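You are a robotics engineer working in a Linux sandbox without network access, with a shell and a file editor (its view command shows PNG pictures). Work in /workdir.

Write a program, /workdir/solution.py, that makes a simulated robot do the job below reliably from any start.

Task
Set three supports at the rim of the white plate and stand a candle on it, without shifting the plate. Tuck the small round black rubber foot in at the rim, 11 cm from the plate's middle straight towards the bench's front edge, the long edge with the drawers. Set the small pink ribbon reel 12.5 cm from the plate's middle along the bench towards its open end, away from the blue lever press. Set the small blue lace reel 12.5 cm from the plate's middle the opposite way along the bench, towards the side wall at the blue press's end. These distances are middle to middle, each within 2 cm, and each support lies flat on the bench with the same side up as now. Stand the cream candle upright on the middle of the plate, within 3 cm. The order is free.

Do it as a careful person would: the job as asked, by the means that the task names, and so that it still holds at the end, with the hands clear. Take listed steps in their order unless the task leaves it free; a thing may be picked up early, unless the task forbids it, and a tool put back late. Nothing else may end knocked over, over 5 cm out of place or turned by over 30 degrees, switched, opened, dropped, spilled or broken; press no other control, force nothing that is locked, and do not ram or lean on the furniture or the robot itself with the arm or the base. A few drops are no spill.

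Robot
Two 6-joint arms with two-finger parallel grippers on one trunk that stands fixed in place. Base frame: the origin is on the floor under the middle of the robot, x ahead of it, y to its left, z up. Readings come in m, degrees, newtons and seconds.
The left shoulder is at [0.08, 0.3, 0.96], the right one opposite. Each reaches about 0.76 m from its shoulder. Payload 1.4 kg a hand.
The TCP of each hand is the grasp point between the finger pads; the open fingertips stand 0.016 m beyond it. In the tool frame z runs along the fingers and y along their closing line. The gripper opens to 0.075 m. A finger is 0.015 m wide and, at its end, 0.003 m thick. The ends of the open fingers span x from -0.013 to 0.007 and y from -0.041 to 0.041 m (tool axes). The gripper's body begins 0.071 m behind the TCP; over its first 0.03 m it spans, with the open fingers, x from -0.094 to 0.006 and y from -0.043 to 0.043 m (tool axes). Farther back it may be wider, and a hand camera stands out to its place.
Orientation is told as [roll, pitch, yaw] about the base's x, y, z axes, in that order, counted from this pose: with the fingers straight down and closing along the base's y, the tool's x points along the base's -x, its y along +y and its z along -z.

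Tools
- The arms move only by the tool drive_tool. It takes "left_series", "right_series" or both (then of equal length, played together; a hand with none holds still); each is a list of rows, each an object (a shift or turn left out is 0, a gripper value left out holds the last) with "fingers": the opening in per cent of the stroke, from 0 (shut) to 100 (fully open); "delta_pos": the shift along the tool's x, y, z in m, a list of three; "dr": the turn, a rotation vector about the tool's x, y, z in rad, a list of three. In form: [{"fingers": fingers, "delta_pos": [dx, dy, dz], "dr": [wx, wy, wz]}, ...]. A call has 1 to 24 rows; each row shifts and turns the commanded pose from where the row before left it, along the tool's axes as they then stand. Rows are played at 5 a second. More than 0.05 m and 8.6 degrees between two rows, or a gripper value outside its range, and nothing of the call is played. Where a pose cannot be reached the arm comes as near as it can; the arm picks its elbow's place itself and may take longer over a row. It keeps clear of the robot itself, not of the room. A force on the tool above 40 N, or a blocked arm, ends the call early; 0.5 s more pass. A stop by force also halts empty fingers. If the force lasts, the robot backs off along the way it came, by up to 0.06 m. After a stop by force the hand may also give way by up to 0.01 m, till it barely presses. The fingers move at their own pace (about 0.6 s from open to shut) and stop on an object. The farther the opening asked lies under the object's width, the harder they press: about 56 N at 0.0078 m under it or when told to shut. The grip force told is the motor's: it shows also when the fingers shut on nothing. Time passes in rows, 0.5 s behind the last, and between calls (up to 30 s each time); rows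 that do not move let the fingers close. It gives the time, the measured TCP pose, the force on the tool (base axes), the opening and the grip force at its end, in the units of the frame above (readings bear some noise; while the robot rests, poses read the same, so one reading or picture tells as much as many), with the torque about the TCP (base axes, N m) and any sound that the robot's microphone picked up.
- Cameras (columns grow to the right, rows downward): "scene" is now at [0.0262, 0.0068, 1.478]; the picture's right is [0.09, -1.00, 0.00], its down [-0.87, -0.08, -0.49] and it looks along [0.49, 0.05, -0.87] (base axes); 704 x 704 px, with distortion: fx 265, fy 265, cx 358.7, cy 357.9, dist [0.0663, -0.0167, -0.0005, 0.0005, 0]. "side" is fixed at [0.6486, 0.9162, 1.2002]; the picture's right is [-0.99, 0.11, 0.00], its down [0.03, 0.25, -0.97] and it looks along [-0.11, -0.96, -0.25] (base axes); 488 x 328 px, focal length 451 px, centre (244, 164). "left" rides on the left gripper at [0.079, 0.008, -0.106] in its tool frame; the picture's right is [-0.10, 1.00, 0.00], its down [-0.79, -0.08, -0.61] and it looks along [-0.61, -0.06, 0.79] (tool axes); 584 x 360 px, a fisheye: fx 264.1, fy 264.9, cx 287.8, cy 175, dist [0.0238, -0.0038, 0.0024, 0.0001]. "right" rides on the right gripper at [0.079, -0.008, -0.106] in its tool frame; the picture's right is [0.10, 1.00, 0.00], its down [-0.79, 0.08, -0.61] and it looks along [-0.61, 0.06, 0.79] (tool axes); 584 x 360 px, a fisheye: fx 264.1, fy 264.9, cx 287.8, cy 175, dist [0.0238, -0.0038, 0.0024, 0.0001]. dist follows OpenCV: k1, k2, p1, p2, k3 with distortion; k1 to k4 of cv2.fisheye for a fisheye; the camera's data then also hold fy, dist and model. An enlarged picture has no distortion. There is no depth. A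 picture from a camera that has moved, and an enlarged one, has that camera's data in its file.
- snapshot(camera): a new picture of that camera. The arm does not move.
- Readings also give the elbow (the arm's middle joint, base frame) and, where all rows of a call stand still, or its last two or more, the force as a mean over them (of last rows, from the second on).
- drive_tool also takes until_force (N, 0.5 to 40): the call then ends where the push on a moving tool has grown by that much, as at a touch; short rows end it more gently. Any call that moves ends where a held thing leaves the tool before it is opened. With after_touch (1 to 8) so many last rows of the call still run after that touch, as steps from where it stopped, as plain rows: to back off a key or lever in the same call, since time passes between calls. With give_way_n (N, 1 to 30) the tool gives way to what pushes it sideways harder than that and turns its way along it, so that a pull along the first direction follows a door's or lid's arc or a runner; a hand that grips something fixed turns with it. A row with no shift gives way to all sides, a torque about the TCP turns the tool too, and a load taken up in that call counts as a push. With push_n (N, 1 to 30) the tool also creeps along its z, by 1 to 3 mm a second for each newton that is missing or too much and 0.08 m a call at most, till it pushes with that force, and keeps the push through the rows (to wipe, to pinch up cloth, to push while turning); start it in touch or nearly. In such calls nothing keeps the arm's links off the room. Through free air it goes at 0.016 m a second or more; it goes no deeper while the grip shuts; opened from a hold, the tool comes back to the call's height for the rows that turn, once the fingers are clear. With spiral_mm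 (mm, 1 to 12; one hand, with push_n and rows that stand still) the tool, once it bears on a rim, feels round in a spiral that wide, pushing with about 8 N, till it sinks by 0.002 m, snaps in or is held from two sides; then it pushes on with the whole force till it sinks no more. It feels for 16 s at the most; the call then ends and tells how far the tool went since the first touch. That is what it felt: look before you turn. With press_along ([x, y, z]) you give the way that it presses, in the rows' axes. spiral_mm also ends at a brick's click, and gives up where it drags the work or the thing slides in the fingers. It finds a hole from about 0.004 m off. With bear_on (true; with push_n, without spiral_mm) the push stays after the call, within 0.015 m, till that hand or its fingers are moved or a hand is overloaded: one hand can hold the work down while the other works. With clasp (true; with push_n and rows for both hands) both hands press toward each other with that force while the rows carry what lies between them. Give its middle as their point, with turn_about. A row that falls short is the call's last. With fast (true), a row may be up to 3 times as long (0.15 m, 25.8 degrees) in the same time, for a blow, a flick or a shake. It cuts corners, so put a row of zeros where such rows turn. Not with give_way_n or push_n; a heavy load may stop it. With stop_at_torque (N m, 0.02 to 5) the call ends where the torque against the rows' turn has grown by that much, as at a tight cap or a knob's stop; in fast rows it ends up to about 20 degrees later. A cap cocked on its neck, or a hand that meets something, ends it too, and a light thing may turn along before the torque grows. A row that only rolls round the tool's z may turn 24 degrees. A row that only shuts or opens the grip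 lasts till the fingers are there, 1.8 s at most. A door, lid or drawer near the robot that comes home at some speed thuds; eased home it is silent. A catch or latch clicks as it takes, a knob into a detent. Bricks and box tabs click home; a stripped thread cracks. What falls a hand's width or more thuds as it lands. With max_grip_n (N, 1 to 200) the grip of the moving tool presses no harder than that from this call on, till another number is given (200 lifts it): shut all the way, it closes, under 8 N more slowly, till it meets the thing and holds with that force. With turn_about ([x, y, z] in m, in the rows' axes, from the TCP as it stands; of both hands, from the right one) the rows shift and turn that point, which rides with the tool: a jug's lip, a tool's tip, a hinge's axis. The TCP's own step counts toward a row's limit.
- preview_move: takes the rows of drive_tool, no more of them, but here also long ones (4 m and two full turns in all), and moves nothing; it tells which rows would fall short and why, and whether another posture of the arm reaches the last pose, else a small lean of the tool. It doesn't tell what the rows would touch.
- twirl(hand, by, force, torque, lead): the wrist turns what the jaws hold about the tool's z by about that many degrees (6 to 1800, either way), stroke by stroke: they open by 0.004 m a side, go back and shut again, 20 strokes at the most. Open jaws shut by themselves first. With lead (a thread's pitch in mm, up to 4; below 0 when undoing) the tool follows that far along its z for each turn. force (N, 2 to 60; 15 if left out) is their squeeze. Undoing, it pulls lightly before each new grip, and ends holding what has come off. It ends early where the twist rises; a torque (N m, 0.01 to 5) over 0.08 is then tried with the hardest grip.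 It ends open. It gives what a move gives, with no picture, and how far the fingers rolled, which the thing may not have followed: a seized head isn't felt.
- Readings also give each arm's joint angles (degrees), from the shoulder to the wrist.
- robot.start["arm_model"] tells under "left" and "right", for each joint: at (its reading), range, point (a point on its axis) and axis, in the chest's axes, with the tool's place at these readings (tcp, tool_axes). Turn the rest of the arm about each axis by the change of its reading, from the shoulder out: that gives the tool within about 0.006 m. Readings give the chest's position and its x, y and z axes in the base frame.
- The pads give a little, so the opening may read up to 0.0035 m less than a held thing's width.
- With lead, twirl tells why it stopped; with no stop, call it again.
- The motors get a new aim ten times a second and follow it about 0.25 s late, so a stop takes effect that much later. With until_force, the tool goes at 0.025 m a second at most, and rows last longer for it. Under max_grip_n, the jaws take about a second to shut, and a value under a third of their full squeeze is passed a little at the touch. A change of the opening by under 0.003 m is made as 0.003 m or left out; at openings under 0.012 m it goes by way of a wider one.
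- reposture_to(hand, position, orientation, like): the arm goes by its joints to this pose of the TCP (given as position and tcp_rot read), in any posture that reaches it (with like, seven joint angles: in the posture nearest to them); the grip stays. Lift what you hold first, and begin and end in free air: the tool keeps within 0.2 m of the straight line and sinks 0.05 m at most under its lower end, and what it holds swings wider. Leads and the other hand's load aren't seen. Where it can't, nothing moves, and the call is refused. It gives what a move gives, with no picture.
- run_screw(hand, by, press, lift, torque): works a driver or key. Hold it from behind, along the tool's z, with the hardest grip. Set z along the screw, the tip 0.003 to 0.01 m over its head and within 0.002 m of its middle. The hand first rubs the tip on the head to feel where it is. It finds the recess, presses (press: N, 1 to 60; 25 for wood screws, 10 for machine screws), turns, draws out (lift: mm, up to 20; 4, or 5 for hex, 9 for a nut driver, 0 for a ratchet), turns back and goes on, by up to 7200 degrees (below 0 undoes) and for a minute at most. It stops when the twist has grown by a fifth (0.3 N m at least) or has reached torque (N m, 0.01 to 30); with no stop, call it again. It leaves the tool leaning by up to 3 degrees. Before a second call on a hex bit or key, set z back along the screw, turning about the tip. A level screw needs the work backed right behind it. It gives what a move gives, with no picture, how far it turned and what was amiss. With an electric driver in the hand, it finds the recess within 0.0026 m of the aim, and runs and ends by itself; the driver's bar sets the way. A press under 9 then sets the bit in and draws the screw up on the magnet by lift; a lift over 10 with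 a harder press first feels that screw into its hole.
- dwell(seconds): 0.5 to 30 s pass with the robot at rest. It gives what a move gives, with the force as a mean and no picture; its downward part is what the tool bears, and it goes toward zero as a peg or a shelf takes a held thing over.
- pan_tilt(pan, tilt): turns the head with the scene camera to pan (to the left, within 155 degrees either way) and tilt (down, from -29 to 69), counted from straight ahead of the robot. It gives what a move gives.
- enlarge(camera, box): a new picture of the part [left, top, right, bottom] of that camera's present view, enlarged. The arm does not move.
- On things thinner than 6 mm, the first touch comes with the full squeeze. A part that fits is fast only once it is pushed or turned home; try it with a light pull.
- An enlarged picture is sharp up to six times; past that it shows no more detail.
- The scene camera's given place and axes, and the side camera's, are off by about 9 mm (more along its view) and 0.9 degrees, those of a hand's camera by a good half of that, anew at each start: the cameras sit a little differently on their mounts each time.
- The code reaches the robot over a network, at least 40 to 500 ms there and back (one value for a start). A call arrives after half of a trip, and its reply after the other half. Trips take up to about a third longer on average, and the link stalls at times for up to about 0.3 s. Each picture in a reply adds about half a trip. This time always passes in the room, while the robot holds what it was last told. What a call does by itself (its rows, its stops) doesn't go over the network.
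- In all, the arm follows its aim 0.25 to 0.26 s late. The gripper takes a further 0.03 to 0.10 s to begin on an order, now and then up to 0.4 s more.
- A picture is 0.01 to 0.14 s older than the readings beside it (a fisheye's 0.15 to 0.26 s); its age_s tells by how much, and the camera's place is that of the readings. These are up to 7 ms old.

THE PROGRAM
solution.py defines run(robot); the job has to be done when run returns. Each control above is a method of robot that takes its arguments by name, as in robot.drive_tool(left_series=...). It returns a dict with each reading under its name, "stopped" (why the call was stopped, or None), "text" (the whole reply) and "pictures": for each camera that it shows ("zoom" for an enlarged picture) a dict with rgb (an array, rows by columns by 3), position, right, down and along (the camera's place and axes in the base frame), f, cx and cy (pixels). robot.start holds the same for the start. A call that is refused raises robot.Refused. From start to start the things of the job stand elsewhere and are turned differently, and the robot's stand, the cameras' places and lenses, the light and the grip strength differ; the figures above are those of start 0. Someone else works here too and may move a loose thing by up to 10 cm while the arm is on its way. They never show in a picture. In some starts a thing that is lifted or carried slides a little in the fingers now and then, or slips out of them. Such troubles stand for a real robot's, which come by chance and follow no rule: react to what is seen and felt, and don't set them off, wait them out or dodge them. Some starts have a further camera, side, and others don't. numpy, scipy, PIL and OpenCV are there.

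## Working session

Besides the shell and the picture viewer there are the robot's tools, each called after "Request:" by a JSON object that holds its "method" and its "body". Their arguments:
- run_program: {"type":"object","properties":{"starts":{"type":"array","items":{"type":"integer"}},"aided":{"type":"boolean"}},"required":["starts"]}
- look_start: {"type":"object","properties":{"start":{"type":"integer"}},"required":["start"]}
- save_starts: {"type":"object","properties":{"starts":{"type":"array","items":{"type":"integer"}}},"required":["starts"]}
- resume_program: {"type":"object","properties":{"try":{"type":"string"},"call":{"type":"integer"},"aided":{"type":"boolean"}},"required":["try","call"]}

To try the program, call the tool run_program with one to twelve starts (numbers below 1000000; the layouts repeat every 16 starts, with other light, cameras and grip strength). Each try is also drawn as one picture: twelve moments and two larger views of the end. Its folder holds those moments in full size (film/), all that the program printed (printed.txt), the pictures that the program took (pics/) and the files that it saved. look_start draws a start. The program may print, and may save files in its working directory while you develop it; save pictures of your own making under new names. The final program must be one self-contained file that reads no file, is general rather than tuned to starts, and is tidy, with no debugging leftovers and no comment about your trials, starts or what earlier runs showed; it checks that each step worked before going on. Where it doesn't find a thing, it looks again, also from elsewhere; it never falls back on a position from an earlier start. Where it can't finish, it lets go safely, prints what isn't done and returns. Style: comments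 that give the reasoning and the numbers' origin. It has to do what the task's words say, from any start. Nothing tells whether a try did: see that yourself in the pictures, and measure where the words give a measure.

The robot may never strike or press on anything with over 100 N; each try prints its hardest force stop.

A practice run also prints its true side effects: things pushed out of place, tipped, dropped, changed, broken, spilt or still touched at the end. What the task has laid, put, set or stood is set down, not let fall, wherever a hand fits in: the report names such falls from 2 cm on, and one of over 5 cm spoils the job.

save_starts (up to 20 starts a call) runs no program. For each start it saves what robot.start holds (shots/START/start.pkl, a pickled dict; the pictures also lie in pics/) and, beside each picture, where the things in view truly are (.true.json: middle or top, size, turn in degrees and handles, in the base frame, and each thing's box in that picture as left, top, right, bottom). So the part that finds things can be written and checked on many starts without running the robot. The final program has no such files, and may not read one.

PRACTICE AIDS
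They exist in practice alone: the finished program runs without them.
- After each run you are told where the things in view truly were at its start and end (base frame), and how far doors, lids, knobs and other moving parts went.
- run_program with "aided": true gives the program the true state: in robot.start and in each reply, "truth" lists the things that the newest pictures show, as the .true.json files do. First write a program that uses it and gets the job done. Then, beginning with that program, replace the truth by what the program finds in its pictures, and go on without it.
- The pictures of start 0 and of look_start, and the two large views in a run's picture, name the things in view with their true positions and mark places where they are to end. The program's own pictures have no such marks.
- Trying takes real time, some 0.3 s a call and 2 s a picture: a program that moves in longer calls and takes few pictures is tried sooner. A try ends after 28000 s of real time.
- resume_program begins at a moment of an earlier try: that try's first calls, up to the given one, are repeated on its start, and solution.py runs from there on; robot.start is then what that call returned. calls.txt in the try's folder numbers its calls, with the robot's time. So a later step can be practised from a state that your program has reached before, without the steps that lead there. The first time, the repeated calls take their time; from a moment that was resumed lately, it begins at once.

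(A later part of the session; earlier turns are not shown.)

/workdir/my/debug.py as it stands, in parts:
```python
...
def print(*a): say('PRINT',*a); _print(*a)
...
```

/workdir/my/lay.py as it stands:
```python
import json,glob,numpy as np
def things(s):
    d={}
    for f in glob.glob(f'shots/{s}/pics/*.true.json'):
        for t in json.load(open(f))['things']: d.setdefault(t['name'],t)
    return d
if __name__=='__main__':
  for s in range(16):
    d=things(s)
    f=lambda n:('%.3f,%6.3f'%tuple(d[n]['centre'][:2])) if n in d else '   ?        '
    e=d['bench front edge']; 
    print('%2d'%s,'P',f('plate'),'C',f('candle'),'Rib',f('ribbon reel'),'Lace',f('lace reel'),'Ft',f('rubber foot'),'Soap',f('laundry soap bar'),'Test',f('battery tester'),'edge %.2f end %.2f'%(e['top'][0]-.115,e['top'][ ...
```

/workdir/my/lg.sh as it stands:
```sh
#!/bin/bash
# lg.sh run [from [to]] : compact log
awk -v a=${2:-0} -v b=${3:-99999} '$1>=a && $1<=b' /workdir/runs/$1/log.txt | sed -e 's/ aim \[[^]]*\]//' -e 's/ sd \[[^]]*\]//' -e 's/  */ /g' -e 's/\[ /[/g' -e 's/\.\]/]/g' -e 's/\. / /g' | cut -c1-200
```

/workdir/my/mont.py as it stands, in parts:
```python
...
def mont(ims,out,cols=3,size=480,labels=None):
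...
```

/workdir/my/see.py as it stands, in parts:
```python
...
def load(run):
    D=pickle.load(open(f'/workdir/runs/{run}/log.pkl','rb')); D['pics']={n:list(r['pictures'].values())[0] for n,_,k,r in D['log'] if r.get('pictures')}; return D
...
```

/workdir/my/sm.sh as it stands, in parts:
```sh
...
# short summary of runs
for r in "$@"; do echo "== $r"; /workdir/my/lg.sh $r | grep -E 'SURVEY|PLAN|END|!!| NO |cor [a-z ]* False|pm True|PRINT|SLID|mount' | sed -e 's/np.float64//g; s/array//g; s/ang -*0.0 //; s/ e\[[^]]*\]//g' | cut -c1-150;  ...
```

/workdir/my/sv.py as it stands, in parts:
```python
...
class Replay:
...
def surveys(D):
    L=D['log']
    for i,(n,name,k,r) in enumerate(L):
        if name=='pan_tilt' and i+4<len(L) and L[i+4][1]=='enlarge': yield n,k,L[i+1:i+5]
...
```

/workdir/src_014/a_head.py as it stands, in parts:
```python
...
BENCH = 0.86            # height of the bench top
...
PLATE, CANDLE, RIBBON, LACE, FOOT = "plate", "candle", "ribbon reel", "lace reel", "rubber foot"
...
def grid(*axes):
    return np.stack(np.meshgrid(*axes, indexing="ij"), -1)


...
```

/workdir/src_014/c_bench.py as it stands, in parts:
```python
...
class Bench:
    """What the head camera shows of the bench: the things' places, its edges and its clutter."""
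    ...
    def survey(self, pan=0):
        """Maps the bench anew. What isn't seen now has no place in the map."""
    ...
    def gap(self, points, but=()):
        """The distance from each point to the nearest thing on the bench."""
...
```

Request:
{"method": "run_program", "body": {"starts": [40,41,42,43,44,45,46,47,48,50,51,52]}}

```text
start 40: the program ran to its end; ended at 367 s after 317 calls; force stops 0; side effects: none; picture: runs/017_start40/film.png
truly, at the start (base frame, m): rubber foot middle [0.585, -0.31, 0.864], turned 158.0 degrees; bench front edge top [0.505, -0.332, 0.86], turned -90.0 degrees; ribbon reel middle [0.576, 0.267, 0.87], turned 92.0 degrees; bench top top [0.905, -0.332, 0.86], turned -90.0 degrees; lace reel middle [0.439, -0.334, 0.87], turned -166.0 degrees; candle middle [0.566, 0.345, 0.91], turned -59.0 degrees; plate middle [0.664, -0.04, 0.872], turned -90.0 degrees; laundry soap bar middle [0.46, -0.432, 0.877], turned -90.0 degrees; middle bench drawer middle [0.572, -0.332, 0.722], slid to 0.0 (shut 0.0, open 0.328); battery tester contact arm middle [0.518, -0.537, 0.956], turned to 95.0 degrees (shut 0.0, open 95.0); left bench drawer middle [0.572, 0.174, 0.721], slid to 0.0 (shut 0.0, open 0.328); battery tester middle [0.503, -0.572, 0.902], turned -90.0 degrees; battery tester test button middle [0.488, -0.592, 0.877], slid to -0.0 (shut 0.0, open 0.002); rechargeable battery middle [0.713, -0.406, 0.871], turned 17.0 degrees; rechargeable battery middle [0.726, -0.448, 0.871], turned -76.0 degrees; rechargeable battery middle [0.708, -0.49, 0.871], turned -174.0 degrees
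truly, at the end (base frame, m): rubber foot middle [0.548, -0.041, 0.864], turned 163.0 degrees; bench front edge top [0.505, -0.332, 0.86], turned -90.0 degrees; ribbon reel middle [0.668, 0.097, 0.87], turned 78.0 degrees; bench top top [0.905, -0.332, 0.86], turned -90.0 degrees; lace reel middle [0.664, -0.179, 0.87], turned -91.0 degrees; candle middle [0.655, -0.032, 0.915], turned -92.0 degrees; plate middle [0.664, -0.04, 0.872], turned -90.0 degrees; battery tester contact arm middle [0.518, -0.537, 0.956], turned to 95.0 degrees (shut 0.0, open 95.0); battery tester test button middle [0.488, -0.592, 0.877], slid to -0.0 (shut 0.0, open 0.002); battery tester middle [0.503, -0.572, 0.902], turned -90.0 degrees; laundry soap bar middle [0.46, -0.432, 0.877], turned -90.0 degrees; checked tea towel middle [0.522, -0.852, 0.861], its own corners [[0.399, -0.726, 0.861], [0.395, -0.965, 0.861], [0.636, -0.972, 0.861], [0.641, -0.733, 0.861]], 100% lying open
truly, parts that move: middle bench drawer slides from 0 (shut) to 328 (open) mm: 0 at the start, 0 to 0 on the way, 0 at the end; battery tester contact arm turns from 0 (shut) to 95 (open) degrees: 95 at the start, 95 to 95 on the way, 95 at the end; left bench drawer slides from 0 (shut) to 328 (open) mm: 0 at the start, 0 to 0 on the way, 0 at the end; battery tester test button slides from 0 (shut) to 2 (open) mm: -0 at the start, -0 to -0 on the way, -0 at the end; kitchen scale tare button slides from 0 (shut) to 2 (open) mm: -0 at the start, -0 to -0 on the way, -0 at the end; clothes peg jaw turns from 0 (shut) to 17 (open) degrees: -0 at the start, -0 to -0 on the way, -0 at the end; wind-up lantern power switch slides from 0 (shut) to 12 (open) mm: -0 at the start, -0 to -0 on the way, -0 at the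 end

start 41: the program ran to its end; ended at 352 s after 245 calls; force stops 0; side effects: none; picture: runs/017_start41/film.png
truly, at the start (base frame, m): rubber foot middle [0.529, -0.304, 0.864], turned -80.0 degrees; bench front edge top [0.455, -0.332, 0.86], turned -90.0 degrees; ribbon reel middle [0.39, 0.169, 0.87], turned 45.0 degrees; bench top top [0.855, -0.332, 0.86], turned -90.0 degrees; lace reel middle [0.448, -0.191, 0.87], turned -50.0 degrees; candle middle [0.53, 0.314, 0.91], turned 69.0 degrees; plate middle [0.598, -0.098, 0.872], turned -90.0 degrees; battery tester test button middle [0.438, -0.591, 0.877], slid to -0.0 (shut 0.0, open 0.002); battery tester middle [0.453, -0.571, 0.902], turned -90.0 degrees; laundry soap bar middle [0.41, -0.431, 0.877], turned -90.0 degrees; battery tester contact arm middle [0.468, -0.536, 0.956], turned to 95.0 degrees (shut 0.0, open 95.0); left bench drawer middle [0.522, 0.174, 0.721], slid to 0.0 (shut 0.0, open 0.328); checked tea towel middle [0.472, -0.852, 0.861], its own corners [[0.349, -0.726, 0.861], [0.345, -0.965, 0.861], [0.586, -0.972, 0.861], [0.591, -0.733, 0.861]], 100% lying open; rolled socks middle [0.636, -0.62, 0.883]; middle bench drawer middle [0.522, -0.332, 0.722], slid to 0.0 (shut 0.0, open 0.328); rechargeable battery middle [0.658, -0.49, 0.871], turned -174.0 degrees
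truly, at the end (base frame, m): rubber foot middle [0.476, -0.099, 0.864], turned -76.0 degrees; bench front edge top [0.455, -0.332, 0.86], turned -90.0 degrees; ribbon reel middle [0.596, 0.033, 0.87], turned 33.0 degrees; bench top top [0.855, -0.332, 0.86], turned -90.0 degrees; lace reel middle [0.595, -0.231, 0.87], turned -5.0 degrees; candle middle [0.598, -0.096, 0.915], turned 39.0 degrees; plate middle [0.598, -0.098, 0.872], turned -90.0 degrees; battery tester contact arm middle [0.468, -0.536, 0.956], turned to 95.0 degrees (shut 0.0, open 95.0); battery tester test button middle [0.438, -0.591, 0.877], slid to -0.0 (shut 0.0, open 0.002); battery tester middle [0.453, -0.571, 0.902], turned -90.0 degrees; laundry soap bar middle [0.41, -0.431, 0.877], turned -90.0 degrees; checked tea towel middle [0.472, -0.852, 0.861], its own corners [[0.349, -0.726, 0.861], [0.345, -0.965, 0.861], [0.586, -0.972, 0.861], [0.591, -0.733, 0.861]], 100% lying open; rolled socks middle [0.636, -0.62, 0.883]; rechargeable battery middle [0.658, -0.49, 0.871], turned -174.0 degrees; press stud middle [0.64, -0.758, 0.866], turned -90.0 degrees; rechargeable battery middle [0.676, -0.448, 0.871], turned -76.0 degrees
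truly, parts that move: battery tester test button slides from 0 (shut) to 2 (open) mm: -0 at the start, -0 to -0 on the way, -0 at the end; battery tester contact arm turns from 0 (shut) to 95 (open) degrees: 95 at the start, 95 to 95 on the way, 95 at the end; left bench drawer slides from 0 (shut) to 328 (open) mm: 0 at the start, 0 to 0 on the way, 0 at the end; middle bench drawer slides from 0 (shut) to 328 (open) mm: 0 at the start, 0 to 0 on the way, 0 at the end; right bench drawer slides from 0 (shut) to 328 (open) mm: 0 at the start, 0 to 0 on the way, 0 at the end; kitchen scale tare button slides from 0 (shut) to 2 (open) mm: -0 at the start, -0 to -0 on the way, -0 at the end; wind-up lantern power switch slides from 0 (shut) to 12 (open) mm: -0 at the start, -0 to -0 on the way, -0 at the end; clothes peg jaw turns from 0 (shut) to 17 (open) degrees: -0 at the start, -0 to -0 on the way, -0 at the end

start 42: the program ran to its end; ended at 257 s after 237 calls; force stops 0; side effects: none; picture: runs/017_start42/film.png
truly, at the start (base frame, m): rubber foot middle [0.549, -0.303, 0.864], turned -29.0 degrees; bench front edge top [0.505, -0.332, 0.86], turned -90.0 degrees; ribbon reel middle [0.481, 0.309, 0.87], turned -122.0 degrees; bench top top [0.905, -0.332, 0.86], turned -90.0 degrees; lace reel middle [0.606, -0.205, 0.87], turned 31.0 degrees; candle middle [0.62, 0.386, 0.91], turned 131.0 degrees; plate middle [0.648, 0.075, 0.872], turned -90.0 degrees; battery tester middle [0.503, -0.491, 0.902], turned -90.0 degrees; battery tester contact arm middle [0.518, -0.456, 0.956], turned to 95.0 degrees (shut 0.0, open 95.0); laundry soap bar middle [0.46, -0.351, 0.877], turned -90.0 degrees; left bench drawer middle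 [0.572, 0.174, 0.721], slid to 0.0 (shut 0.0, open 0.328); middle bench drawer middle [0.572, -0.332, 0.722], slid to 0.0 (shut 0.0, open 0.328); rolled socks middle [0.686, -0.62, 0.883]; rechargeable battery middle [0.708, -0.49, 0.871], turned -174.0 degrees; rechargeable battery middle [0.713, -0.406, 0.871], turned 17.0 degrees; rechargeable battery middle [0.726, -0.448, 0.871], turned -76.0 degrees
truly, at the end (base frame, m): rubber foot middle [0.524, 0.071, 0.864], turned 12.0 degrees; bench front edge top [0.505, -0.332, 0.86], turned -90.0 degrees; ribbon reel middle [0.649, 0.209, 0.87], turned -163.0 degrees; bench top top [0.905, -0.332, 0.86], turned -90.0 degrees; lace reel middle [0.651, -0.059, 0.87], turned 91.0 degrees; candle middle [0.649, 0.076, 0.915], turned 102.0 degrees; plate middle [0.648, 0.075, 0.872], turned -90.0 degrees; battery tester test button middle [0.488, -0.511, 0.877], slid to -0.0 (shut 0.0, open 0.002); battery tester contact arm middle [0.518, -0.456, 0.956], turned to 95.0 degrees (shut 0.0, open 95.0); battery tester middle [0.503, -0.491, 0.902], turned -90.0 degrees; laundry soap bar middle [0.46, -0.351, 0.877], turned -90.0 degrees; checked tea towel middle [0.522, -0.852, 0.861], its own corners [[0.399, -0.726, 0.861], [0.395, -0.965, 0.861], [0.636, -0.972, 0.861], [0.641, -0.733, 0.861]], 100% lying open; rolled socks middle [0.686, -0.62, 0.883]
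truly, parts that move: battery tester contact arm turns from 0 (shut) to 95 (open) degrees: 95 at the start, 95 to 95 on the way, 95 at the end; left bench drawer slides from 0 (shut) to 328 (open) mm: 0 at the start, 0 to 0 on the way, 0 at the end; middle bench drawer slides from 0 (shut) to 328 (open) mm: 0 at the start, 0 to 0 on the way, 0 at the end; battery tester test button slides from 0 (shut) to 2 (open) mm: -0 at the start, -0 to -0 on the way, -0 at the end; kitchen scale tare button slides from 0 (shut) to 2 (open) mm: -0 at the start, -0 to -0 on the way, -0 at the end; clothes peg jaw turns from 0 (shut) to 17 (open) degrees: -0 at the start, -0 to -0 on the way, -0 at the end; clothes peg jaw turns from 0 (shut) to 17 (open) degrees: -0 at the start, -0 to -0 on the way, -0 at the end; clothes peg jaw turns from 0 (shut) to 17 (open) degrees: -0 at the start, -0 to -0 on the way, -0 at the end

start 43: the simulator could not run this start; take another

start 44: the program ran to its end; ended at 332 s after 298 calls; force stops 0; side effects: none; picture: runs/017_start44/film.png
truly, at the start (base frame, m): rubber foot middle [0.547, -0.267, 0.864], turned 38.0 degrees; bench front edge top [0.505, -0.332, 0.86], turned -90.0 degrees; ribbon reel middle [0.55, 0.136, 0.87], turned 121.0 degrees; bench top top [0.905, -0.332, 0.86], turned -90.0 degrees; lace reel middle [0.483, -0.384, 0.87], turned -4.0 degrees; candle middle [0.547, 0.339, 0.91], turned -106.0 degrees; plate middle [0.666, -0.109, 0.872], turned -90.0 degrees; laundry soap bar middle [0.432, -0.47, 0.877], turned -90.0 degrees; middle bench drawer middle [0.572, -0.332, 0.722], slid to 0.0 (shut 0.0, open 0.328); left bench drawer middle [0.572, 0.174, 0.721],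 slid to 0.0 (shut 0.0, open 0.328); battery tester contact arm middle [0.49, -0.575, 0.956], turned to 95.0 degrees (shut 0.0, open 95.0); battery tester middle [0.475, -0.61, 0.902], turned -90.0 degrees; rechargeable battery middle [0.713, -0.406, 0.871], turned 17.0 degrees; battery tester test button middle [0.46, -0.63, 0.877], slid to -0.0 (shut 0.0, open 0.002); rechargeable battery middle [0.726, -0.448, 0.871], turned -76.0 degrees; rechargeable battery middle [0.708, -0.49, 0.871], turned -174.0 degrees
truly, at the end (base frame, m): rubber foot middle [0.547, -0.106, 0.864], turned 32.0 degrees; bench front edge top [0.505, -0.332, 0.86], turned -90.0 degrees; ribbon reel middle [0.666, 0.03, 0.87], turned 118.0 degrees; bench top top [0.905, -0.332, 0.86], turned -90.0 degrees; lace reel middle [0.665, -0.245, 0.87], turned 59.0 degrees; candle middle [0.658, -0.105, 0.915], turned -162.0 degrees; plate middle [0.666, -0.109, 0.872], turned -90.0 degrees; battery tester contact arm middle [0.49, -0.575, 0.956], turned to 95.0 degrees (shut 0.0, open 95.0); battery tester test button middle [0.46, -0.63, 0.877], slid to -0.0 (shut 0.0, open 0.002); laundry soap bar middle [0.432, -0.47, 0.877], turned -90.0 degrees; battery tester middle [0.475, -0.61, 0.902], turned -90.0 degrees; checked tea towel middle [0.522, -0.852, 0.861], its own corners [[0.399, -0.726, 0.861], [0.395, -0.965, 0.861], [0.636, -0.972, 0.861], [0.641, -0.733, 0.861]], 100% lying open; rolled socks middle [0.686, -0.62, 0.883]
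truly, parts that move: middle bench drawer slides from 0 (shut) to 328 (open) mm: 0 at the start, 0 to 0 on the way, 0 at the end; left bench drawer slides from 0 (shut) to 328 (open) mm: 0 at the start, 0 to 0 on the way, 0 at the end; battery tester contact arm turns from 0 (shut) to 95 (open) degrees: 95 at the start, 95 to 95 on the way, 95 at the end; battery tester test button slides from 0 (shut) to 2 (open) mm: -0 at the start, -0 to -0 on the way, -0 at the end; clothes peg jaw turns from 0 (shut) to 17 (open) degrees: -0 at the start, -0 to -0 on the way, -0 at the end; wind-up lantern power switch slides from 0 (shut) to 12 (open) mm: -0 at the start, -0 to -0 on the way, -0 at the end; kitchen scale tare button slides from 0 (shut) to 2 (open) mm: -0 at the start, -0 to -0 on the way, -0 at the end
Setback: the ribbon reel is not where it was.

start 45: the simulator could not run this start; take another

start 46: the program ran to its end; ended at 367 s after 321 calls; force stops 0; side effects: none; picture: runs/017_start46/film.png
truly, at the start (base frame, m): rubber foot middle [0.542, -0.352, 0.864], turned 88.0 degrees; bench front edge top [0.455, -0.332, 0.86], turned -90.0 degrees; ribbon reel middle [0.45, 0.26, 0.87], turned 111.0 degrees; bench top top [0.855, -0.332, 0.86], turned -90.0 degrees; lace reel middle [0.474, -0.325, 0.87], turned -117.0 degrees; candle middle [0.504, 0.433, 0.91], turned 147.0 degrees; plate middle [0.639, -0.007, 0.872], turned -90.0 degrees; laundry soap bar middle [0.41, -0.35, 0.877], turned -90.0 degrees; battery tester contact arm middle [0.468, -0.455, 0.956], turned to 95.0 degrees (shut 0.0, open 95.0); left bench drawer middle [0.522, 0.174, 0.721], slid to 0.0 (shut 0.0, open 0.328); battery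 tester test button middle [0.438, -0.51, 0.877], slid to -0.0 (shut 0.0, open 0.002); battery tester middle [0.453, -0.49, 0.902], turned -90.0 degrees; middle bench drawer middle [0.522, -0.332, 0.722], slid to 0.0 (shut 0.0, open 0.328); rechargeable battery middle [0.663, -0.406, 0.871], turned 17.0 degrees; rechargeable battery middle [0.676, -0.448, 0.871], turned -76.0 degrees; rechargeable battery middle [0.658, -0.49, 0.871], turned -174.0 degrees
truly, at the end (base frame, m): rubber foot middle [0.515, -0.008, 0.864], turned 120.0 degrees; bench front edge top [0.455, -0.332, 0.86], turned -90.0 degrees; ribbon reel middle [0.635, 0.123, 0.87], turned 86.0 degrees; bench top top [0.855, -0.332, 0.86], turned -90.0 degrees; lace reel middle [0.637, -0.138, 0.87], turned 25.0 degrees; candle middle [0.645, -0.004, 0.915], turned 104.0 degrees; plate middle [0.639, -0.007, 0.872], turned -90.0 degrees; battery tester contact arm middle [0.468, -0.455, 0.956], turned to 95.0 degrees (shut 0.0, open 95.0); battery tester test button middle [0.438, -0.51, 0.877], slid to -0.0 (shut 0.0, open 0.002); battery tester middle [0.453, -0.49, 0.902], turned -90.0 degrees; laundry soap bar middle [0.405, -0.352, 0.877], turned -87.0 degrees; checked tea towel middle [0.472, -0.852, 0.861], its own corners [[0.349, -0.726, 0.861], [0.345, -0.965, 0.861], [0.586, -0.972, 0.861], [0.591, -0.733, 0.861]], 100% lying open; rolled socks middle [0.636, -0.62, 0.883]; rechargeable battery middle [0.658, -0.49, 0.871], turned -174.0 degrees; press stud middle [0.64, -0.758, 0.866], turned -90.0 degrees
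truly, parts that move: battery tester contact arm turns from 0 (shut) to 95 (open) degrees: 95 at the start, 95 to 95 on the way, 95 at the end; left bench drawer slides from 0 (shut) to 328 (open) mm: 0 at the start, 0 to 0 on the way, 0 at the end; battery tester test button slides from 0 (shut) to 2 (open) mm: -0 at the start, -0 to -0 on the way, -0 at the end; middle bench drawer slides from 0 (shut) to 328 (open) mm: 0 at the start, 0 to 0 on the way, 0 at the end; kitchen scale tare button slides from 0 (shut) to 2 (open) mm: -0 at the start, -0 to -0 on the way, -0 at the end; wind-up lantern power switch slides from 0 (shut) to 12 (open) mm: -0 at the start, -0 to -0 on the way, -0 at the end; clothes peg jaw turns from 0 (shut) to 17 (open) degrees: -0 at the start, -0 to -0 on the way, -0 at the end

start 47: the simulator could not run this start; take another

start 48: the program ran to its end; ended at 334 s after 254 calls; force stops 0; side effects: none; picture: runs/017_start48/film.png
truly, at the start (base frame, m): rubber foot middle [0.575, -0.382, 0.864], turned 122.0 degrees; bench front edge top [0.505, -0.282, 0.86], turned -90.0 degrees; ribbon reel middle [0.468, 0.344, 0.87], turned 111.0 degrees; bench top top [0.905, -0.282, 0.86], turned -90.0 degrees; lace reel middle [0.479, -0.097, 0.87], turned 155.0 degrees; candle middle [0.564, 0.415, 0.91], turned 48.0 degrees; plate middle [0.651, 0.044, 0.872], turned -90.0 degrees; battery tester middle [0.503, -0.499, 0.902], turned -90.0 degrees; battery tester contact arm middle [0.518, -0.464, 0.956], turned to 95.0 degrees (shut 0.0, open 95.0); laundry soap bar middle [0.46, -0.359, 0.877], turned -90.0 degrees; left bench drawer middle [0.572, 0.224, 0.721], slid to 0.0 (shut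 0.0, open 0.328); checked tea towel middle [0.522, -0.802, 0.861], its own corners [[0.399, -0.676, 0.861], [0.395, -0.915, 0.861], [0.636, -0.922, 0.861], [0.641, -0.683, 0.861]], 100% lying open; rolled socks middle [0.686, -0.57, 0.883]; middle bench drawer middle [0.572, -0.282, 0.722], slid to 0.0 (shut 0.0, open 0.328); rechargeable battery middle [0.708, -0.44, 0.871], turned -174.0 degrees; right bench drawer middle [0.572, -0.789, 0.721], slid to 0.0 (shut 0.0, open 0.328)
truly, at the end (base frame, m): rubber foot middle [0.527, 0.039, 0.864], turned 167.0 degrees; bench front edge top [0.505, -0.282, 0.86], turned -90.0 degrees; ribbon reel middle [0.652, 0.179, 0.87], turned 61.0 degrees; bench top top [0.905, -0.282, 0.86], turned -90.0 degrees; lace reel middle [0.655, -0.09, 0.87], turned 174.0 degrees; candle middle [0.65, 0.046, 0.915], turned 13.0 degrees; plate middle [0.651, 0.044, 0.872], turned -90.0 degrees; battery tester test button middle [0.488, -0.519, 0.877], slid to -0.0 (shut 0.0, open 0.002); battery tester contact arm middle [0.518, -0.464, 0.956], turned to 95.0 degrees (shut 0.0, open 95.0); battery tester middle [0.503, -0.499, 0.902], turned -90.0 degrees; laundry soap bar middle [0.46, -0.359, 0.877], turned -90.0 degrees; checked tea towel middle [0.522, -0.802, 0.861], its own corners [[0.399, -0.676, 0.861], [0.395, -0.915, 0.861], [0.636, -0.922, 0.861], [0.641, -0.683, 0.861]], 100% lying open; curtain rings drawer middle [0.07, -0.984, 1.019], slid to 0.0 (shut 0.0, open 0.117); thimbles drawer middle [0.07, -0.984, 1.103], slid to 0.0 (shut 0.0, open 0.117)
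truly, parts that move: battery tester contact arm turns from 0 (shut) to 95 (open) degrees: 95 at the start, 95 to 95 on the way, 95 at the end; left bench drawer slides from 0 (shut) to 328 (open) mm: 0 at the start, 0 to 0 on the way, 0 at the end; middle bench drawer slides from 0 (shut) to 328 (open) mm: 0 at the start, 0 to 0 on the way, 0 at the end; right bench drawer slides from 0 (shut) to 328 (open) mm: 0 at the start, 0 to 0 on the way, 0 at the end; battery tester test button slides from 0 (shut) to 2 (open) mm: -0 at the start, -0 to -0 on the way, -0 at the end; kitchen scale tare button slides from 0 (shut) to 2 (open) mm: -0 at the start, -0 to -0 on the way, -0 at the end; clothes peg jaw turns from 0 (shut) to 17 (open) degrees: -0 at the start, -0 to -0 on the way, -0 at the end; wind-up lantern power switch slides from 0 (shut) to 12 (open) mm: -0 at the start, -0 to -0 on the way, -0 at the end

start 50: the program ran to its end; ended at 387 s after 275 calls; force stops 0; side effects: none; picture: runs/017_start50/film.png
truly, at the start (base frame, m): rubber foot middle [0.547, -0.365, 0.864], turned 90.0 degrees; bench front edge top [0.505, -0.332, 0.86], turned -90.0 degrees; ribbon reel middle [0.442, 0.273, 0.87], turned 168.0 degrees; bench top top [0.905, -0.332, 0.86], turned -90.0 degrees; lace reel middle [0.407, -0.152, 0.87], turned 50.0 degrees; candle middle [0.493, 0.368, 0.91], turned -170.0 degrees; plate middle [0.665, -0.051, 0.872], turned -90.0 degrees; battery tester test button middle [0.488, -0.555, 0.877], slid to -0.0 (shut 0.0, open 0.002); battery tester middle [0.503, -0.535, 0.902], turned -90.0 degrees; laundry soap bar middle [0.46, -0.395, 0.877], turned -90.0 degrees; battery tester contact arm middle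 [0.518, -0.5, 0.956], turned to 95.0 degrees (shut 0.0, open 95.0); left bench drawer middle [0.572, 0.174, 0.721], slid to 0.0 (shut 0.0, open 0.328); middle bench drawer middle [0.572, -0.332, 0.722], slid to 0.0 (shut 0.0, open 0.328); rolled socks middle [0.686, -0.62, 0.883]; checked tea towel middle [0.522, -0.852, 0.861], its own corners [[0.399, -0.726, 0.861], [0.395, -0.965, 0.861], [0.636, -0.972, 0.861], [0.641, -0.733, 0.861]], 100% lying open; rechargeable battery middle [0.708, -0.49, 0.871], turned -174.0 degrees
truly, at the end (base frame, m): rubber foot middle [0.542, -0.052, 0.864], turned 109.0 degrees; bench front edge top [0.505, -0.332, 0.86], turned -90.0 degrees; ribbon reel middle [0.664, 0.081, 0.87], turned 140.0 degrees; bench top top [0.905, -0.332, 0.86], turned -90.0 degrees; lace reel middle [0.664, -0.188, 0.87], turned 96.0 degrees; candle middle [0.665, -0.053, 0.915], turned -174.0 degrees; plate middle [0.665, -0.051, 0.872], turned -90.0 degrees; battery tester contact arm middle [0.518, -0.5, 0.956], turned to 95.0 degrees (shut 0.0, open 95.0); battery tester test button middle [0.488, -0.555, 0.877], slid to -0.0 (shut 0.0, open 0.002); battery tester middle [0.503, -0.535, 0.902], turned -90.0 degrees; laundry soap bar middle [0.46, -0.395, 0.877], turned -90.0 degrees; checked tea towel middle [0.522, -0.852, 0.861], its own corners [[0.399, -0.726, 0.861], [0.395, -0.965, 0.861], [0.636, -0.972, 0.861], [0.641, -0.733, 0.861]], 100% lying open; rolled socks middle [0.686, -0.62, 0.883]
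truly, parts that move: battery tester test button slides from 0 (shut) to 2 (open) mm: -0 at the start, -0 to -0 on the way, -0 at the end; battery tester contact arm turns from 0 (shut) to 95 (open) degrees: 95 at the start, 95 to 95 on the way, 95 at the end; left bench drawer slides from 0 (shut) to 328 (open) mm: 0 at the start, 0 to 0 on the way, 0 at the end; middle bench drawer slides from 0 (shut) to 328 (open) mm: 0 at the start, 0 to 0 on the way, 0 at the end; kitchen scale tare button slides from 0 (shut) to 2 (open) mm: -0 at the start, -0 to -0 on the way, -0 at the end; clothes peg jaw turns from 0 (shut) to 17 (open) degrees: -0 at the start, -0 to -0 on the way, -0 at the end; wind-up lantern power switch slides from 0 (shut) to 12 (open) mm: -0 at the start, -0 to -0 on the way, -0 at the end
Setback: the ribbon reel is not where it was.

start 51: the program ran to its end; ended at 344 s after 276 calls; force stops 0; side effects: none; picture: runs/017_start51/film.png
truly, at the start (base frame, m): rubber foot middle [0.564, -0.333, 0.864], turned 141.0 degrees; bench front edge top [0.505, -0.182, 0.86], turned -90.0 degrees; ribbon reel middle [0.412, 0.37, 0.87], turned -99.0 degrees; bench top top [0.905, -0.182, 0.86], turned -90.0 degrees; lace reel middle [0.495, -0.118, 0.87], turned 23.0 degrees; candle middle [0.484, 0.456, 0.91], turned 158.0 degrees; plate middle [0.677, 0.104, 0.872], turned -90.0 degrees; battery tester middle [0.503, -0.495, 0.902], turned -90.0 degrees; laundry soap bar middle [0.46, -0.355, 0.877], turned -90.0 degrees; battery tester contact arm middle [0.518, -0.46, 0.956], turned to 95.0 degrees (shut 0.0, open 95.0); left bench drawer middle [0.572, 0.324, 0.721], slid to 0.0 (shut 0.0, open 0.328); checked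 tea towel middle [0.522, -0.702, 0.861], its own corners [[0.399, -0.576, 0.861], [0.395, -0.815, 0.861], [0.636, -0.822, 0.861], [0.641, -0.583, 0.861]], 100% lying open; rolled socks middle [0.686, -0.47, 0.883]; right bench drawer middle [0.572, -0.689, 0.721], slid to 0.0 (shut 0.0, open 0.328); rechargeable battery middle [0.708, -0.34, 0.871], turned -174.0 degrees; stud tray middle [0.72, -0.64, 0.866], turned -90.0 degrees
truly, at the end (base frame, m): rubber foot middle [0.555, 0.098, 0.864], turned -153.0 degrees; bench front edge top [0.505, -0.182, 0.86], turned -90.0 degrees; ribbon reel middle [0.677, 0.236, 0.87], turned -161.0 degrees; bench top top [0.905, -0.182, 0.86], turned -90.0 degrees; lace reel middle [0.679, -0.032, 0.87], turned 15.0 degrees; candle middle [0.677, 0.105, 0.915], turned 121.0 degrees; plate middle [0.677, 0.104, 0.872], turned -90.0 degrees; battery tester test button middle [0.488, -0.515, 0.877], slid to -0.0 (shut 0.0, open 0.002); battery tester contact arm middle [0.518, -0.46, 0.956], turned to 95.0 degrees (shut 0.0, open 95.0); battery tester middle [0.503, -0.495, 0.902], turned -90.0 degrees; laundry soap bar middle [0.46, -0.355, 0.877], turned -90.0 degrees; checked tea towel middle [0.522, -0.702, 0.861], its own corners [[0.399, -0.576, 0.861], [0.395, -0.815, 0.861], [0.636, -0.822, 0.861], [0.641, -0.583, 0.861]], 100% lying open; curtain rings drawer middle [0.07, -0.884, 1.019], slid to 0.0 (shut 0.0, open 0.117); thimbles drawer middle [0.07, -0.884, 1.103], slid to 0.0 (shut 0.0, open 0.117); grey thread drawer middle [0.07, -0.884, 1.187], slid to 0.0 (shut 0.0, open 0.117); toggles drawer middle [-0.03, -0.884, 1.019], slid to 0.0 (shut 0.0, open 0.117)
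truly, parts that move: battery tester contact arm turns from 0 (shut) to 95 (open) degrees: 95 at the start, 95 to 95 on the way, 95 at the end; left bench drawer slides from 0 (shut) to 328 (open) mm: 0 at the start, 0 to 0 on the way, 0 at the end; right bench drawer slides from 0 (shut) to 328 (open) mm: 0 at the start, 0 to 0 on the way, 0 at the end; middle bench drawer slides from 0 (shut) to 328 (open) mm: 0 at the start, 0 to 0 on the way, 0 at the end; curtain rings drawer slides from 0 (shut) to 117 (open) mm: 0 at the start, 0 to 0 on the way, 0 at the end; thimbles drawer slides from 0 (shut) to 117 (open) mm: 0 at the start, 0 to 0 on the way, 0 at the end; grey thread drawer slides from 0 (shut) to 117 (open) mm: 0 at the start, 0 to 0 on the way, 0 at the end; toggles drawer slides from 0 (shut) to 117 (open) mm: 0 at the start, 0 to 0 on the way, 0 at the end
Setback: the ribbon reel is not where it was.

start 52: the program ran to its end; ended at 415 s after 268 calls; force stops 0; side effects: none; picture: runs/017_start52/film.png
truly, at the start (base frame, m): rubber foot middle [0.481, -0.308, 0.864], turned 112.0 degrees; bench front edge top [0.405, -0.282, 0.86], turned -90.0 degrees; ribbon reel middle [0.524, 0.35, 0.87], turned 141.0 degrees; bench top top [0.805, -0.282, 0.86], turned -90.0 degrees; lace reel middle [0.337, -0.239, 0.87], turned -97.0 degrees; candle middle [0.512, 0.277, 0.91], turned -40.0 degrees; plate middle [0.549, -0.087, 0.872], turned -90.0 degrees; battery tester test button middle [0.388, -0.543, 0.877], slid to -0.0 (shut 0.0, open 0.002); battery tester middle [0.403, -0.523, 0.902], turned -90.0 degrees; battery tester contact arm middle [0.418, -0.488, 0.956], turned to 95.0 degrees (shut 0.0, open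 95.0); laundry soap bar middle [0.36, -0.383, 0.877], turned -90.0 degrees; left bench drawer middle [0.472, 0.224, 0.721], slid to 0.0 (shut 0.0, open 0.328); rolled socks middle [0.586, -0.57, 0.883]; checked tea towel middle [0.422, -0.802, 0.861], its own corners [[0.299, -0.676, 0.861], [0.295, -0.915, 0.861], [0.536, -0.922, 0.861], [0.541, -0.683, 0.861]], 100% lying open; rechargeable battery middle [0.608, -0.44, 0.871], turned -174.0 degrees; right bench drawer middle [0.472, -0.789, 0.721], slid to 0.0 (shut 0.0, open 0.328)
truly, at the end (base frame, m): rubber foot middle [0.429, -0.088, 0.864], turned 119.0 degrees; bench front edge top [0.405, -0.282, 0.86], turned -90.0 degrees; ribbon reel middle [0.55, 0.044, 0.87], turned 76.0 degrees; bench top top [0.805, -0.282, 0.86], turned -90.0 degrees; lace reel middle [0.55, -0.218, 0.87], turned 9.0 degrees; candle middle [0.55, -0.087, 0.915], turned -87.0 degrees; plate middle [0.549, -0.087, 0.872], turned -90.0 degrees; battery tester contact arm middle [0.418, -0.488, 0.956], turned to 95.0 degrees (shut 0.0, open 95.0); battery tester test button middle [0.388, -0.543, 0.877], slid to -0.0 (shut 0.0, open 0.002); battery tester middle [0.403, -0.523, 0.902], turned -90.0 degrees; laundry soap bar middle [0.36, -0.383, 0.877], turned -90.0 degrees; checked tea towel middle [0.422, -0.802, 0.861], its own corners [[0.299, -0.676, 0.861], [0.295, -0.915, 0.861], [0.536, -0.922, 0.861], [0.541, -0.683, 0.861]], 100% lying open; rolled socks middle [0.586, -0.57, 0.883]; rechargeable battery middle [0.608, -0.44, 0.871], turned -174.0 degrees; rechargeable battery middle [0.642, -0.442, 0.871], turned 135.0 degrees; stud tray middle [0.62, -0.74, 0.866], turned -90.0 degrees
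truly, parts that move: battery tester test button slides from 0 (shut) to 2 (open) mm: -0 at the start, -0 to -0 on the way, -0 at the end; battery tester contact arm turns from 0 (shut) to 95 (open) degrees: 95 at the start, 95 to 95 on the way, 95 at the end; left bench drawer slides from 0 (shut) to 328 (open) mm: 0 at the start, 0 to 0 on the way, 0 at the end; right bench drawer slides from 0 (shut) to 328 (open) mm: 0 at the start, 0 to 0 on the way, 0 at the end; middle bench drawer slides from 0 (shut) to 328 (open) mm: 0 at the start, 0 to 0 on the way, 0 at the end; kitchen scale tare button slides from 0 (shut) to 2 (open) mm: -0 at the start, -0 to -0 on the way, -0 at the end; clothes peg jaw turns from 0 (shut) to 17 (open) degrees: -0 at the start, -0 to -0 on the way, -0 at the end; clothes peg jaw turns from 0 (shut) to 17 (open) degrees: -0 at the start, -0 to -0 on the way, -0 at the end
Setback: stopped in row 1 (left hand): the held thing left the tool; the commanded pose is now the measured one.
```

```bash
cd /workdir; for s in 40 44 46 52; do echo "== $s"; my/lg.sh 017_start$s | grep -E 'PLAN|PRINT|!!| NO |SLID|SURVEY|ROUTE' | sed -e 's/np.float64//g; s/array//g; s/ e\[[^]]*\]//g' | cut -c1-125; done
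```

```text
== 40
 10.9 #9 SURVEY [694 -39] ang 0.5 cand [-102 382] ribb [-92 179] lace [-225 -168] rubb [33 -269]
 52.8 PLAN candle 2.1 left ('pick 0.2', ([5., 71]), 0.075) ('end 0.2', (-28.0)) 1.7s
 81.2 ROUTE hold [77.3 0 29.1] end [0 0 0] [-28 71] h 0.040 len 0.40/0.40 4
 89.8 #73 insp seen 0.56 agree 0.96 d [-0.6 -0.2 -3 ] [0.5 -5.4 -1.5] SLID
 89.8 ROUTE hold [80.3 -0.3 29.5] end [-10.6 5.7 0 ] [-28 66] h 0.040 len 0.19/0.19 3
 122.8 #107 SURVEY [694 -39] ang 0.5 cand [-10 8] ribb [-92 179] lace [-225 -168] rubb [33 -269]
 122.8 PLAN ribbon reel 11.5 left ('pick 1.0', ([-4., 50]), 0.059) ('end 9.9', (-18.0)) 2.2s
 153.2 ROUTE hold [13.1 -0 18.3] end [-0.1 12 0 ] [-18 50] h 0.020 len 0.18/0.18 3
 181.5 #158 SURVEY [694 -39] ang 0.5 cand [-10 8] ribb [4 12] lace [-225 -168] rubb [33 -269]
 181.5 PLAN lace reel 9.5 right ('pick 0.9', ([-36., 47]), 0.059) ('end 8.3', (43.0)) 2.3s
 210.9 ROUTE hold [8.6 -0 17.2] end [0.1 -9.5 0 ] [43 47] h 0.020 len 0.27/0.27 5
 245.8 #214 SURVEY [694 -39] ang 0.5 cand [-10 8] ribb [4 12] lace [1 -13] rubb [33 -269]
 245.8 PLAN rubber foot 7.7 right ('pick 0.0', ([-1., 41]), 0.049) ('end 7.6', (3.0)) 1.9s
 275.5 ROUTE hold [8 0 15.4] end [-12 -0.1 0 ] [3 41] h 0.020 len 0.29/0.27 5
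 311.6 #272 SURVEY [694 -39] ang 0.5 cand [-10 8] ribb [4 12] lace [1 -13] rubb [-18 -1]
 311.6 PLAN rubber foot 8.2 right ('pick 0.5', ([3., 41]), 0.049) ('end 7.6', (3.0)) 2.4s
 340.1 ROUTE hold [8.4 0 17.4] end [-9.5 -0.1 0 ] [3 41] h 0.040 len 0.00/0.00 3
 365.6 #317 SURVEY [694 -39] ang 0.5 cand [-10 8] ribb [4 12] lace [1 -13] rubb [-8 0]
== 44
 10.8 #9 SURVEY [649 -99] ang -0.5 cand [-111 451] ribb [-112 121] lace [-182 -148] rubb [-9 -158]
 50.4 PLAN candle 5.1 left ('pick 0.3', ([22., 71]), 0.075) ('end 3.0', (-34.0)) 1.7s
 81.1 ROUTE hold [77 -0 29.2] end [0 0 0] [-34 71] h 0.040 len 0.47/0.47 6
 94.7 #83 insp seen 0.55 agree 0.91 d [1.3 -0.4 -5 ] [0.9 -7.5 -2.7] SLID
 94.7 ROUTE hold [81.3 0 32.1] end [-175.5 72.7 -5 ] [-38 63] h 0.020 len 0.16/0.16 3
 96.7 #86 insp seen 0.55 agree 0.91 d [1.7 -0.5 4.3] [-0.1 6.3 0.2] SLID
 96.7 ROUTE hold [76.7 0 31.8] end [-5 3.4 0 ] [-34 70] h 0.040 len 0.15/0.15 3
 133.0 #126 SURVEY [649 -99] ang -0.5 cand [-8 4] ribb [-112 121] lace [-182 -148] rubb [-9 -158]
 133.0 PLAN ribbon reel 10.6 left ('pick 1.0', ([-18., 50]), 0.059) ('end 9.0', (-40.0)) 2.0s
 150.4 #137 see ribbon reel NO score -1.00
 150.4 PRINT Setback: the ribbon reel is not where it was.
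 162.1 #149 SURVEY [645 -101] ang -0.5 cand [-8 4] ribb [-119 211] lace [-182 -149] rubb [-9 -158]
 162.1 PLAN ribbon reel 10.3 left ('pick 1.0', ([-8., 50]), 0.059) ('end 8.7', (-40.0)) 1.9s
 188.6 ROUTE hold [14.2 0 18.2] end [0.1 12 0 ] [-16 50] h 0.020 len 0.22/0.22 5
 216.7 #197 SURVEY [645 -101] ang -0.5 cand [-8 4] ribb [1 14] lace [-182 -149] rubb [-9 -158]
 216.7 PLAN lace reel 8.7 right ('pick 0.4', ([-19., 47]), 0.059) ('end 7.9', (46.0)) 1.7s
 241.6 ROUTE hold [11.9 -0 17.4] end [-0.1 -9.5 0 ] [46 47] h 0.020 len 0.22/0.22 5
 276.1 #250 SURVEY [645 -101] ang -0.5 cand [-8 4] ribb [2 14] lace [-1 -10] rubb [-9 -158]
 276.1 PLAN rubber foot 6.9 right ('pick 0.0', ([5., 41]), 0.049) ('end 6.8', (-1.0)) 2.5s
 303.6 ROUTE hold [6.9 -0 16.9] end [-9.5 0.1 0 ] [-1 41] h 0.020 len 0.18/0.16 3
 330.4 #298 SURVEY [645 -101] ang -0.5 cand [-8 4] ribb [1 14] lace [-1 -10] rubb [-7 2]
== 46
 10.8 #9 SURVEY [631 -22] ang -0.0 cand [-136 436] ribb [-189 141] lace [-162 -194] rubb [17 -347]
 51.3 PLAN candle 0.7 left ('pick 0.0', ([15., 59]), 0.075) ('end 0.2', (-29.0)) 1.9s
 78.3 ROUTE hold [63.1 0 40.1] end [0 0 0] [-29 59] h 0.040 len 0.46/0.46 6
 87.5 #73 insp seen 0.61 agree 0.98 d [2.8 -0.4 -2.9] [0.1 -2.4 -0.2] SLID
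 87.5 ROUTE hold [64.1 0 44 ] end [0 0 0] [-29 59] h 0.040 len 0.23/0.23 4
 117.7 #107 SURVEY [631 -22] ang -0.0 cand [6 2] ribb [-189 141] lace [-161 -194] rubb [17 -347]
 117.7 PLAN ribbon reel 8.9 left ('pick 1.2', ([-24., 50]), 0.059) ('end 7.1', (-50.0)) 3.6s
 145.1 ROUTE hold [15.3 -0 19.4] end [0 9.5 0 ] [-50 51] h 0.020 len 0.22/0.22 5
 176.7 #159 SURVEY [631 -22] ang -0.0 cand [6 2] ribb [-5 4] lace [-162 -194] rubb [17 -347]
 176.7 PLAN lace reel 17.4 right ('pick 11.5', ([-70., 50]), 0.043) ('end 5.3', (62.0)) 1.8s
 205.4 ROUTE hold [9.9 0 17.4] end [0 -7 0] [62 49] h 0.030 len 0.24/0.24 5
 245.7 #216 SURVEY [631 -22] ang -0.0 cand [6 2] ribb [-5 4] lace [-7 -15] rubb [17 -347]
 245.7 PLAN lace reel 7.3 right ('pick 1.3', ([54., 47]), 0.059) ('end 5.7', (62.0)) 1.9s
 274.6 ROUTE hold [6.7 -0 17.4] end [0 -7 0] [62 47] h 0.020 len 0.01/0.01 3
 303.9 #269 SURVEY [631 -22] ang -0.0 cand [6 2] ribb [-5 4] lace [-0 -6] rubb [17 -347]
 303.9 PLAN rubber foot 7.5 right ('pick 0.3', ([-32., 41]), 0.049) ('end 7.1', (-0.0)) 2.2s
 332.4 ROUTE hold [8.9 -0 15.9] end [-9.5 0 0 ] [-0 41] h 0.020 len 0.36/0.35 5
 366.0 #321 SURVEY [631 -22] ang -0.0 cand [6 3] ribb [-5 4] lace [-0 -5] rubb [-13 -1]
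== 52
 11.7 #9 SURVEY [546 -95] ang -0.5 cand [-36 362] ribb [-26 308] lace [-210 -25] rubb [42 -222]
 66.2 PLAN candle 0.1 left ('pick 0.0', ([-4., 50]), 0.075) ('end 0.0', (-39.0)) 1.5s
 93.6 ROUTE hold [53.8 -0 48.6] end [0 0 0] [-39 50] h 0.040 len 0.36/0.36 4
 96.6 !! 58 drive_tool stopped in row 1 (left hand): the held thing left the tool; the commanded pose is now the measured one
 96.6 PRINT Setback: stopped in row 1 (left hand): the held thing left the tool; the commanded pose is now the measured one.
 108.6 #69 SURVEY [548 -98] ang -0.5 cand [-39 363] ribb [-26 308] lace [-211 -25] rubb [42 -222]
 108.6 PLAN candle 0.1 left ('pick 0.0', ([-4., 50]), 0.075) ('end 0.0', (-39.0)) 2.5s
 145.4 ROUTE hold [53 0 47.4] end [0 0 0] [-39 50] h 0.040 len 0.36/0.36 4
 188.2 #122 SURVEY [548 -98] ang -0.5 cand [0 0] ribb [-26 308] lace [-211 -25] rubb [42 -222]
 188.2 PLAN ribbon reel 2.7 left ('pick 0.2', ([-12., 38]), 0.059) ('end 2.5', (-77.0)) 3.0s
 225.1 ROUTE hold [7.6 -0 18.7] end [0 4 0] [-77 38] h 0.020 len 0.29/0.29 5
 263.3 #171 SURVEY [548 -98] ang -0.5 cand [0 -0] ribb [0 6] lace [-211 -25] rubb [42 -222]
 263.3 PLAN lace reel 5.0 right ('pick 1.2', ([-37., 38]), 0.059) ('end 3.7', (73.0)) 2.2s
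 295.9 ROUTE hold [6.9 -0 17.6] end [-0 -4 0] [73 38] h 0.030 len 0.21/0.21 5
 335.4 #215 SURVEY [548 -98] ang -0.5 cand [0 -0] ribb [0 6] lace [2 -6] rubb [42 -222]
 335.4 PLAN rubber foot 8.1 right ('pick 0.1', ([-11., 41]), 0.049) ('end 7.9', (-3.0)) 3.1s
 369.0 ROUTE hold [7.9 0 16.7] end [-9.5 0.1 0 ] [-3 41] h 0.020 len 0.24/0.23 5
 412.1 #268 SURVEY [548 -98] ang -0.5 cand [0 -0] ribb [0 6] lace [2 -6] rubb [-10 -1]
```

```bash
cd /workdir && python3 - <<'E'
import sys; sys.path.insert(0,'my')
from sv import *
from lay import things
print(things(14)['laundry soap bar'])
ims=[]
for run in ('017_start46','015_start30'):
    D=load(run); S=list(surveys(D)); n,k,log=S[2]
    b=Bench(Replay(log)); b.survey(); sh=b.at[PLATE]-[0.639,-0.007,BENCH]
    print(run,'lace err',(b.at[LACE]-sh-[.474,-.325,BENCH])*1000)
    xs=np.arange(.36,.50,.006); ys=np.arange(-.28,-.42,-.006)
    for z in (0.003,0.015,.03):
        g=b.gap(grid(xs,ys,[BENCH+z]).reshape(len(xs),len(ys),3)+sh,but=[LACE]); i,j=np.nonzero(g<=0); print(z,'x',xs[i].min().round(3),xs[i].max().round(3),'y',ys[j].min().round(3),ys[j].max().round(3),
          'gap at corner',[round(float(b.gap(np.array([[.44,y,BENCH+z]])+sh,but=[LACE])[0])*1000) for y in(-.305,-.32,-.35)])
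    for n,fn,k,r in D['log']:
        if S[2][0]<n<S[3][0] and 'zoom' in r.get('pictures',{}) and k.get('camera')=='right': ims.append(r['pictures']['zoom']['rgb'][:,:,::-1].copy())
mont(ims[:6],'my/m.png',3,400)
E
```

```text
{'name': 'laundry soap bar', 'centre': [0.41, -0.35, 0.877], 'size': [0.085, 0.055, 0.034], 'yaw': -90.0, 'tilt': 0, 'foot_top_z': [0.86, 0.894], 'box': [130, 167, 162, 187]}
017_start46 lace err [ 3.4 -1.   0. ]
0.003 x 0.39 0.456 y -0.412 -0.322 gap at corner [19, 4, -3]
0.015 x 0.39 0.45 y -0.406 -0.322 gap at corner [20, 6, -3]
0.03 x 0.39 0.438 y -0.394 -0.322 gap at corner [20, 6, -3]
015_start30 lace err [ 3.6 -0.5  0. ]
0.003 x 0.396 0.456 y -0.412 -0.322 gap at corner [22, 8, -3]
0.015 x 0.396 0.45 y -0.4 -0.322 gap at corner [22, 8, -3]
0.03 x 0.396 0.438 y -0.394 -0.322 gap at corner [22, 8, 2]
```

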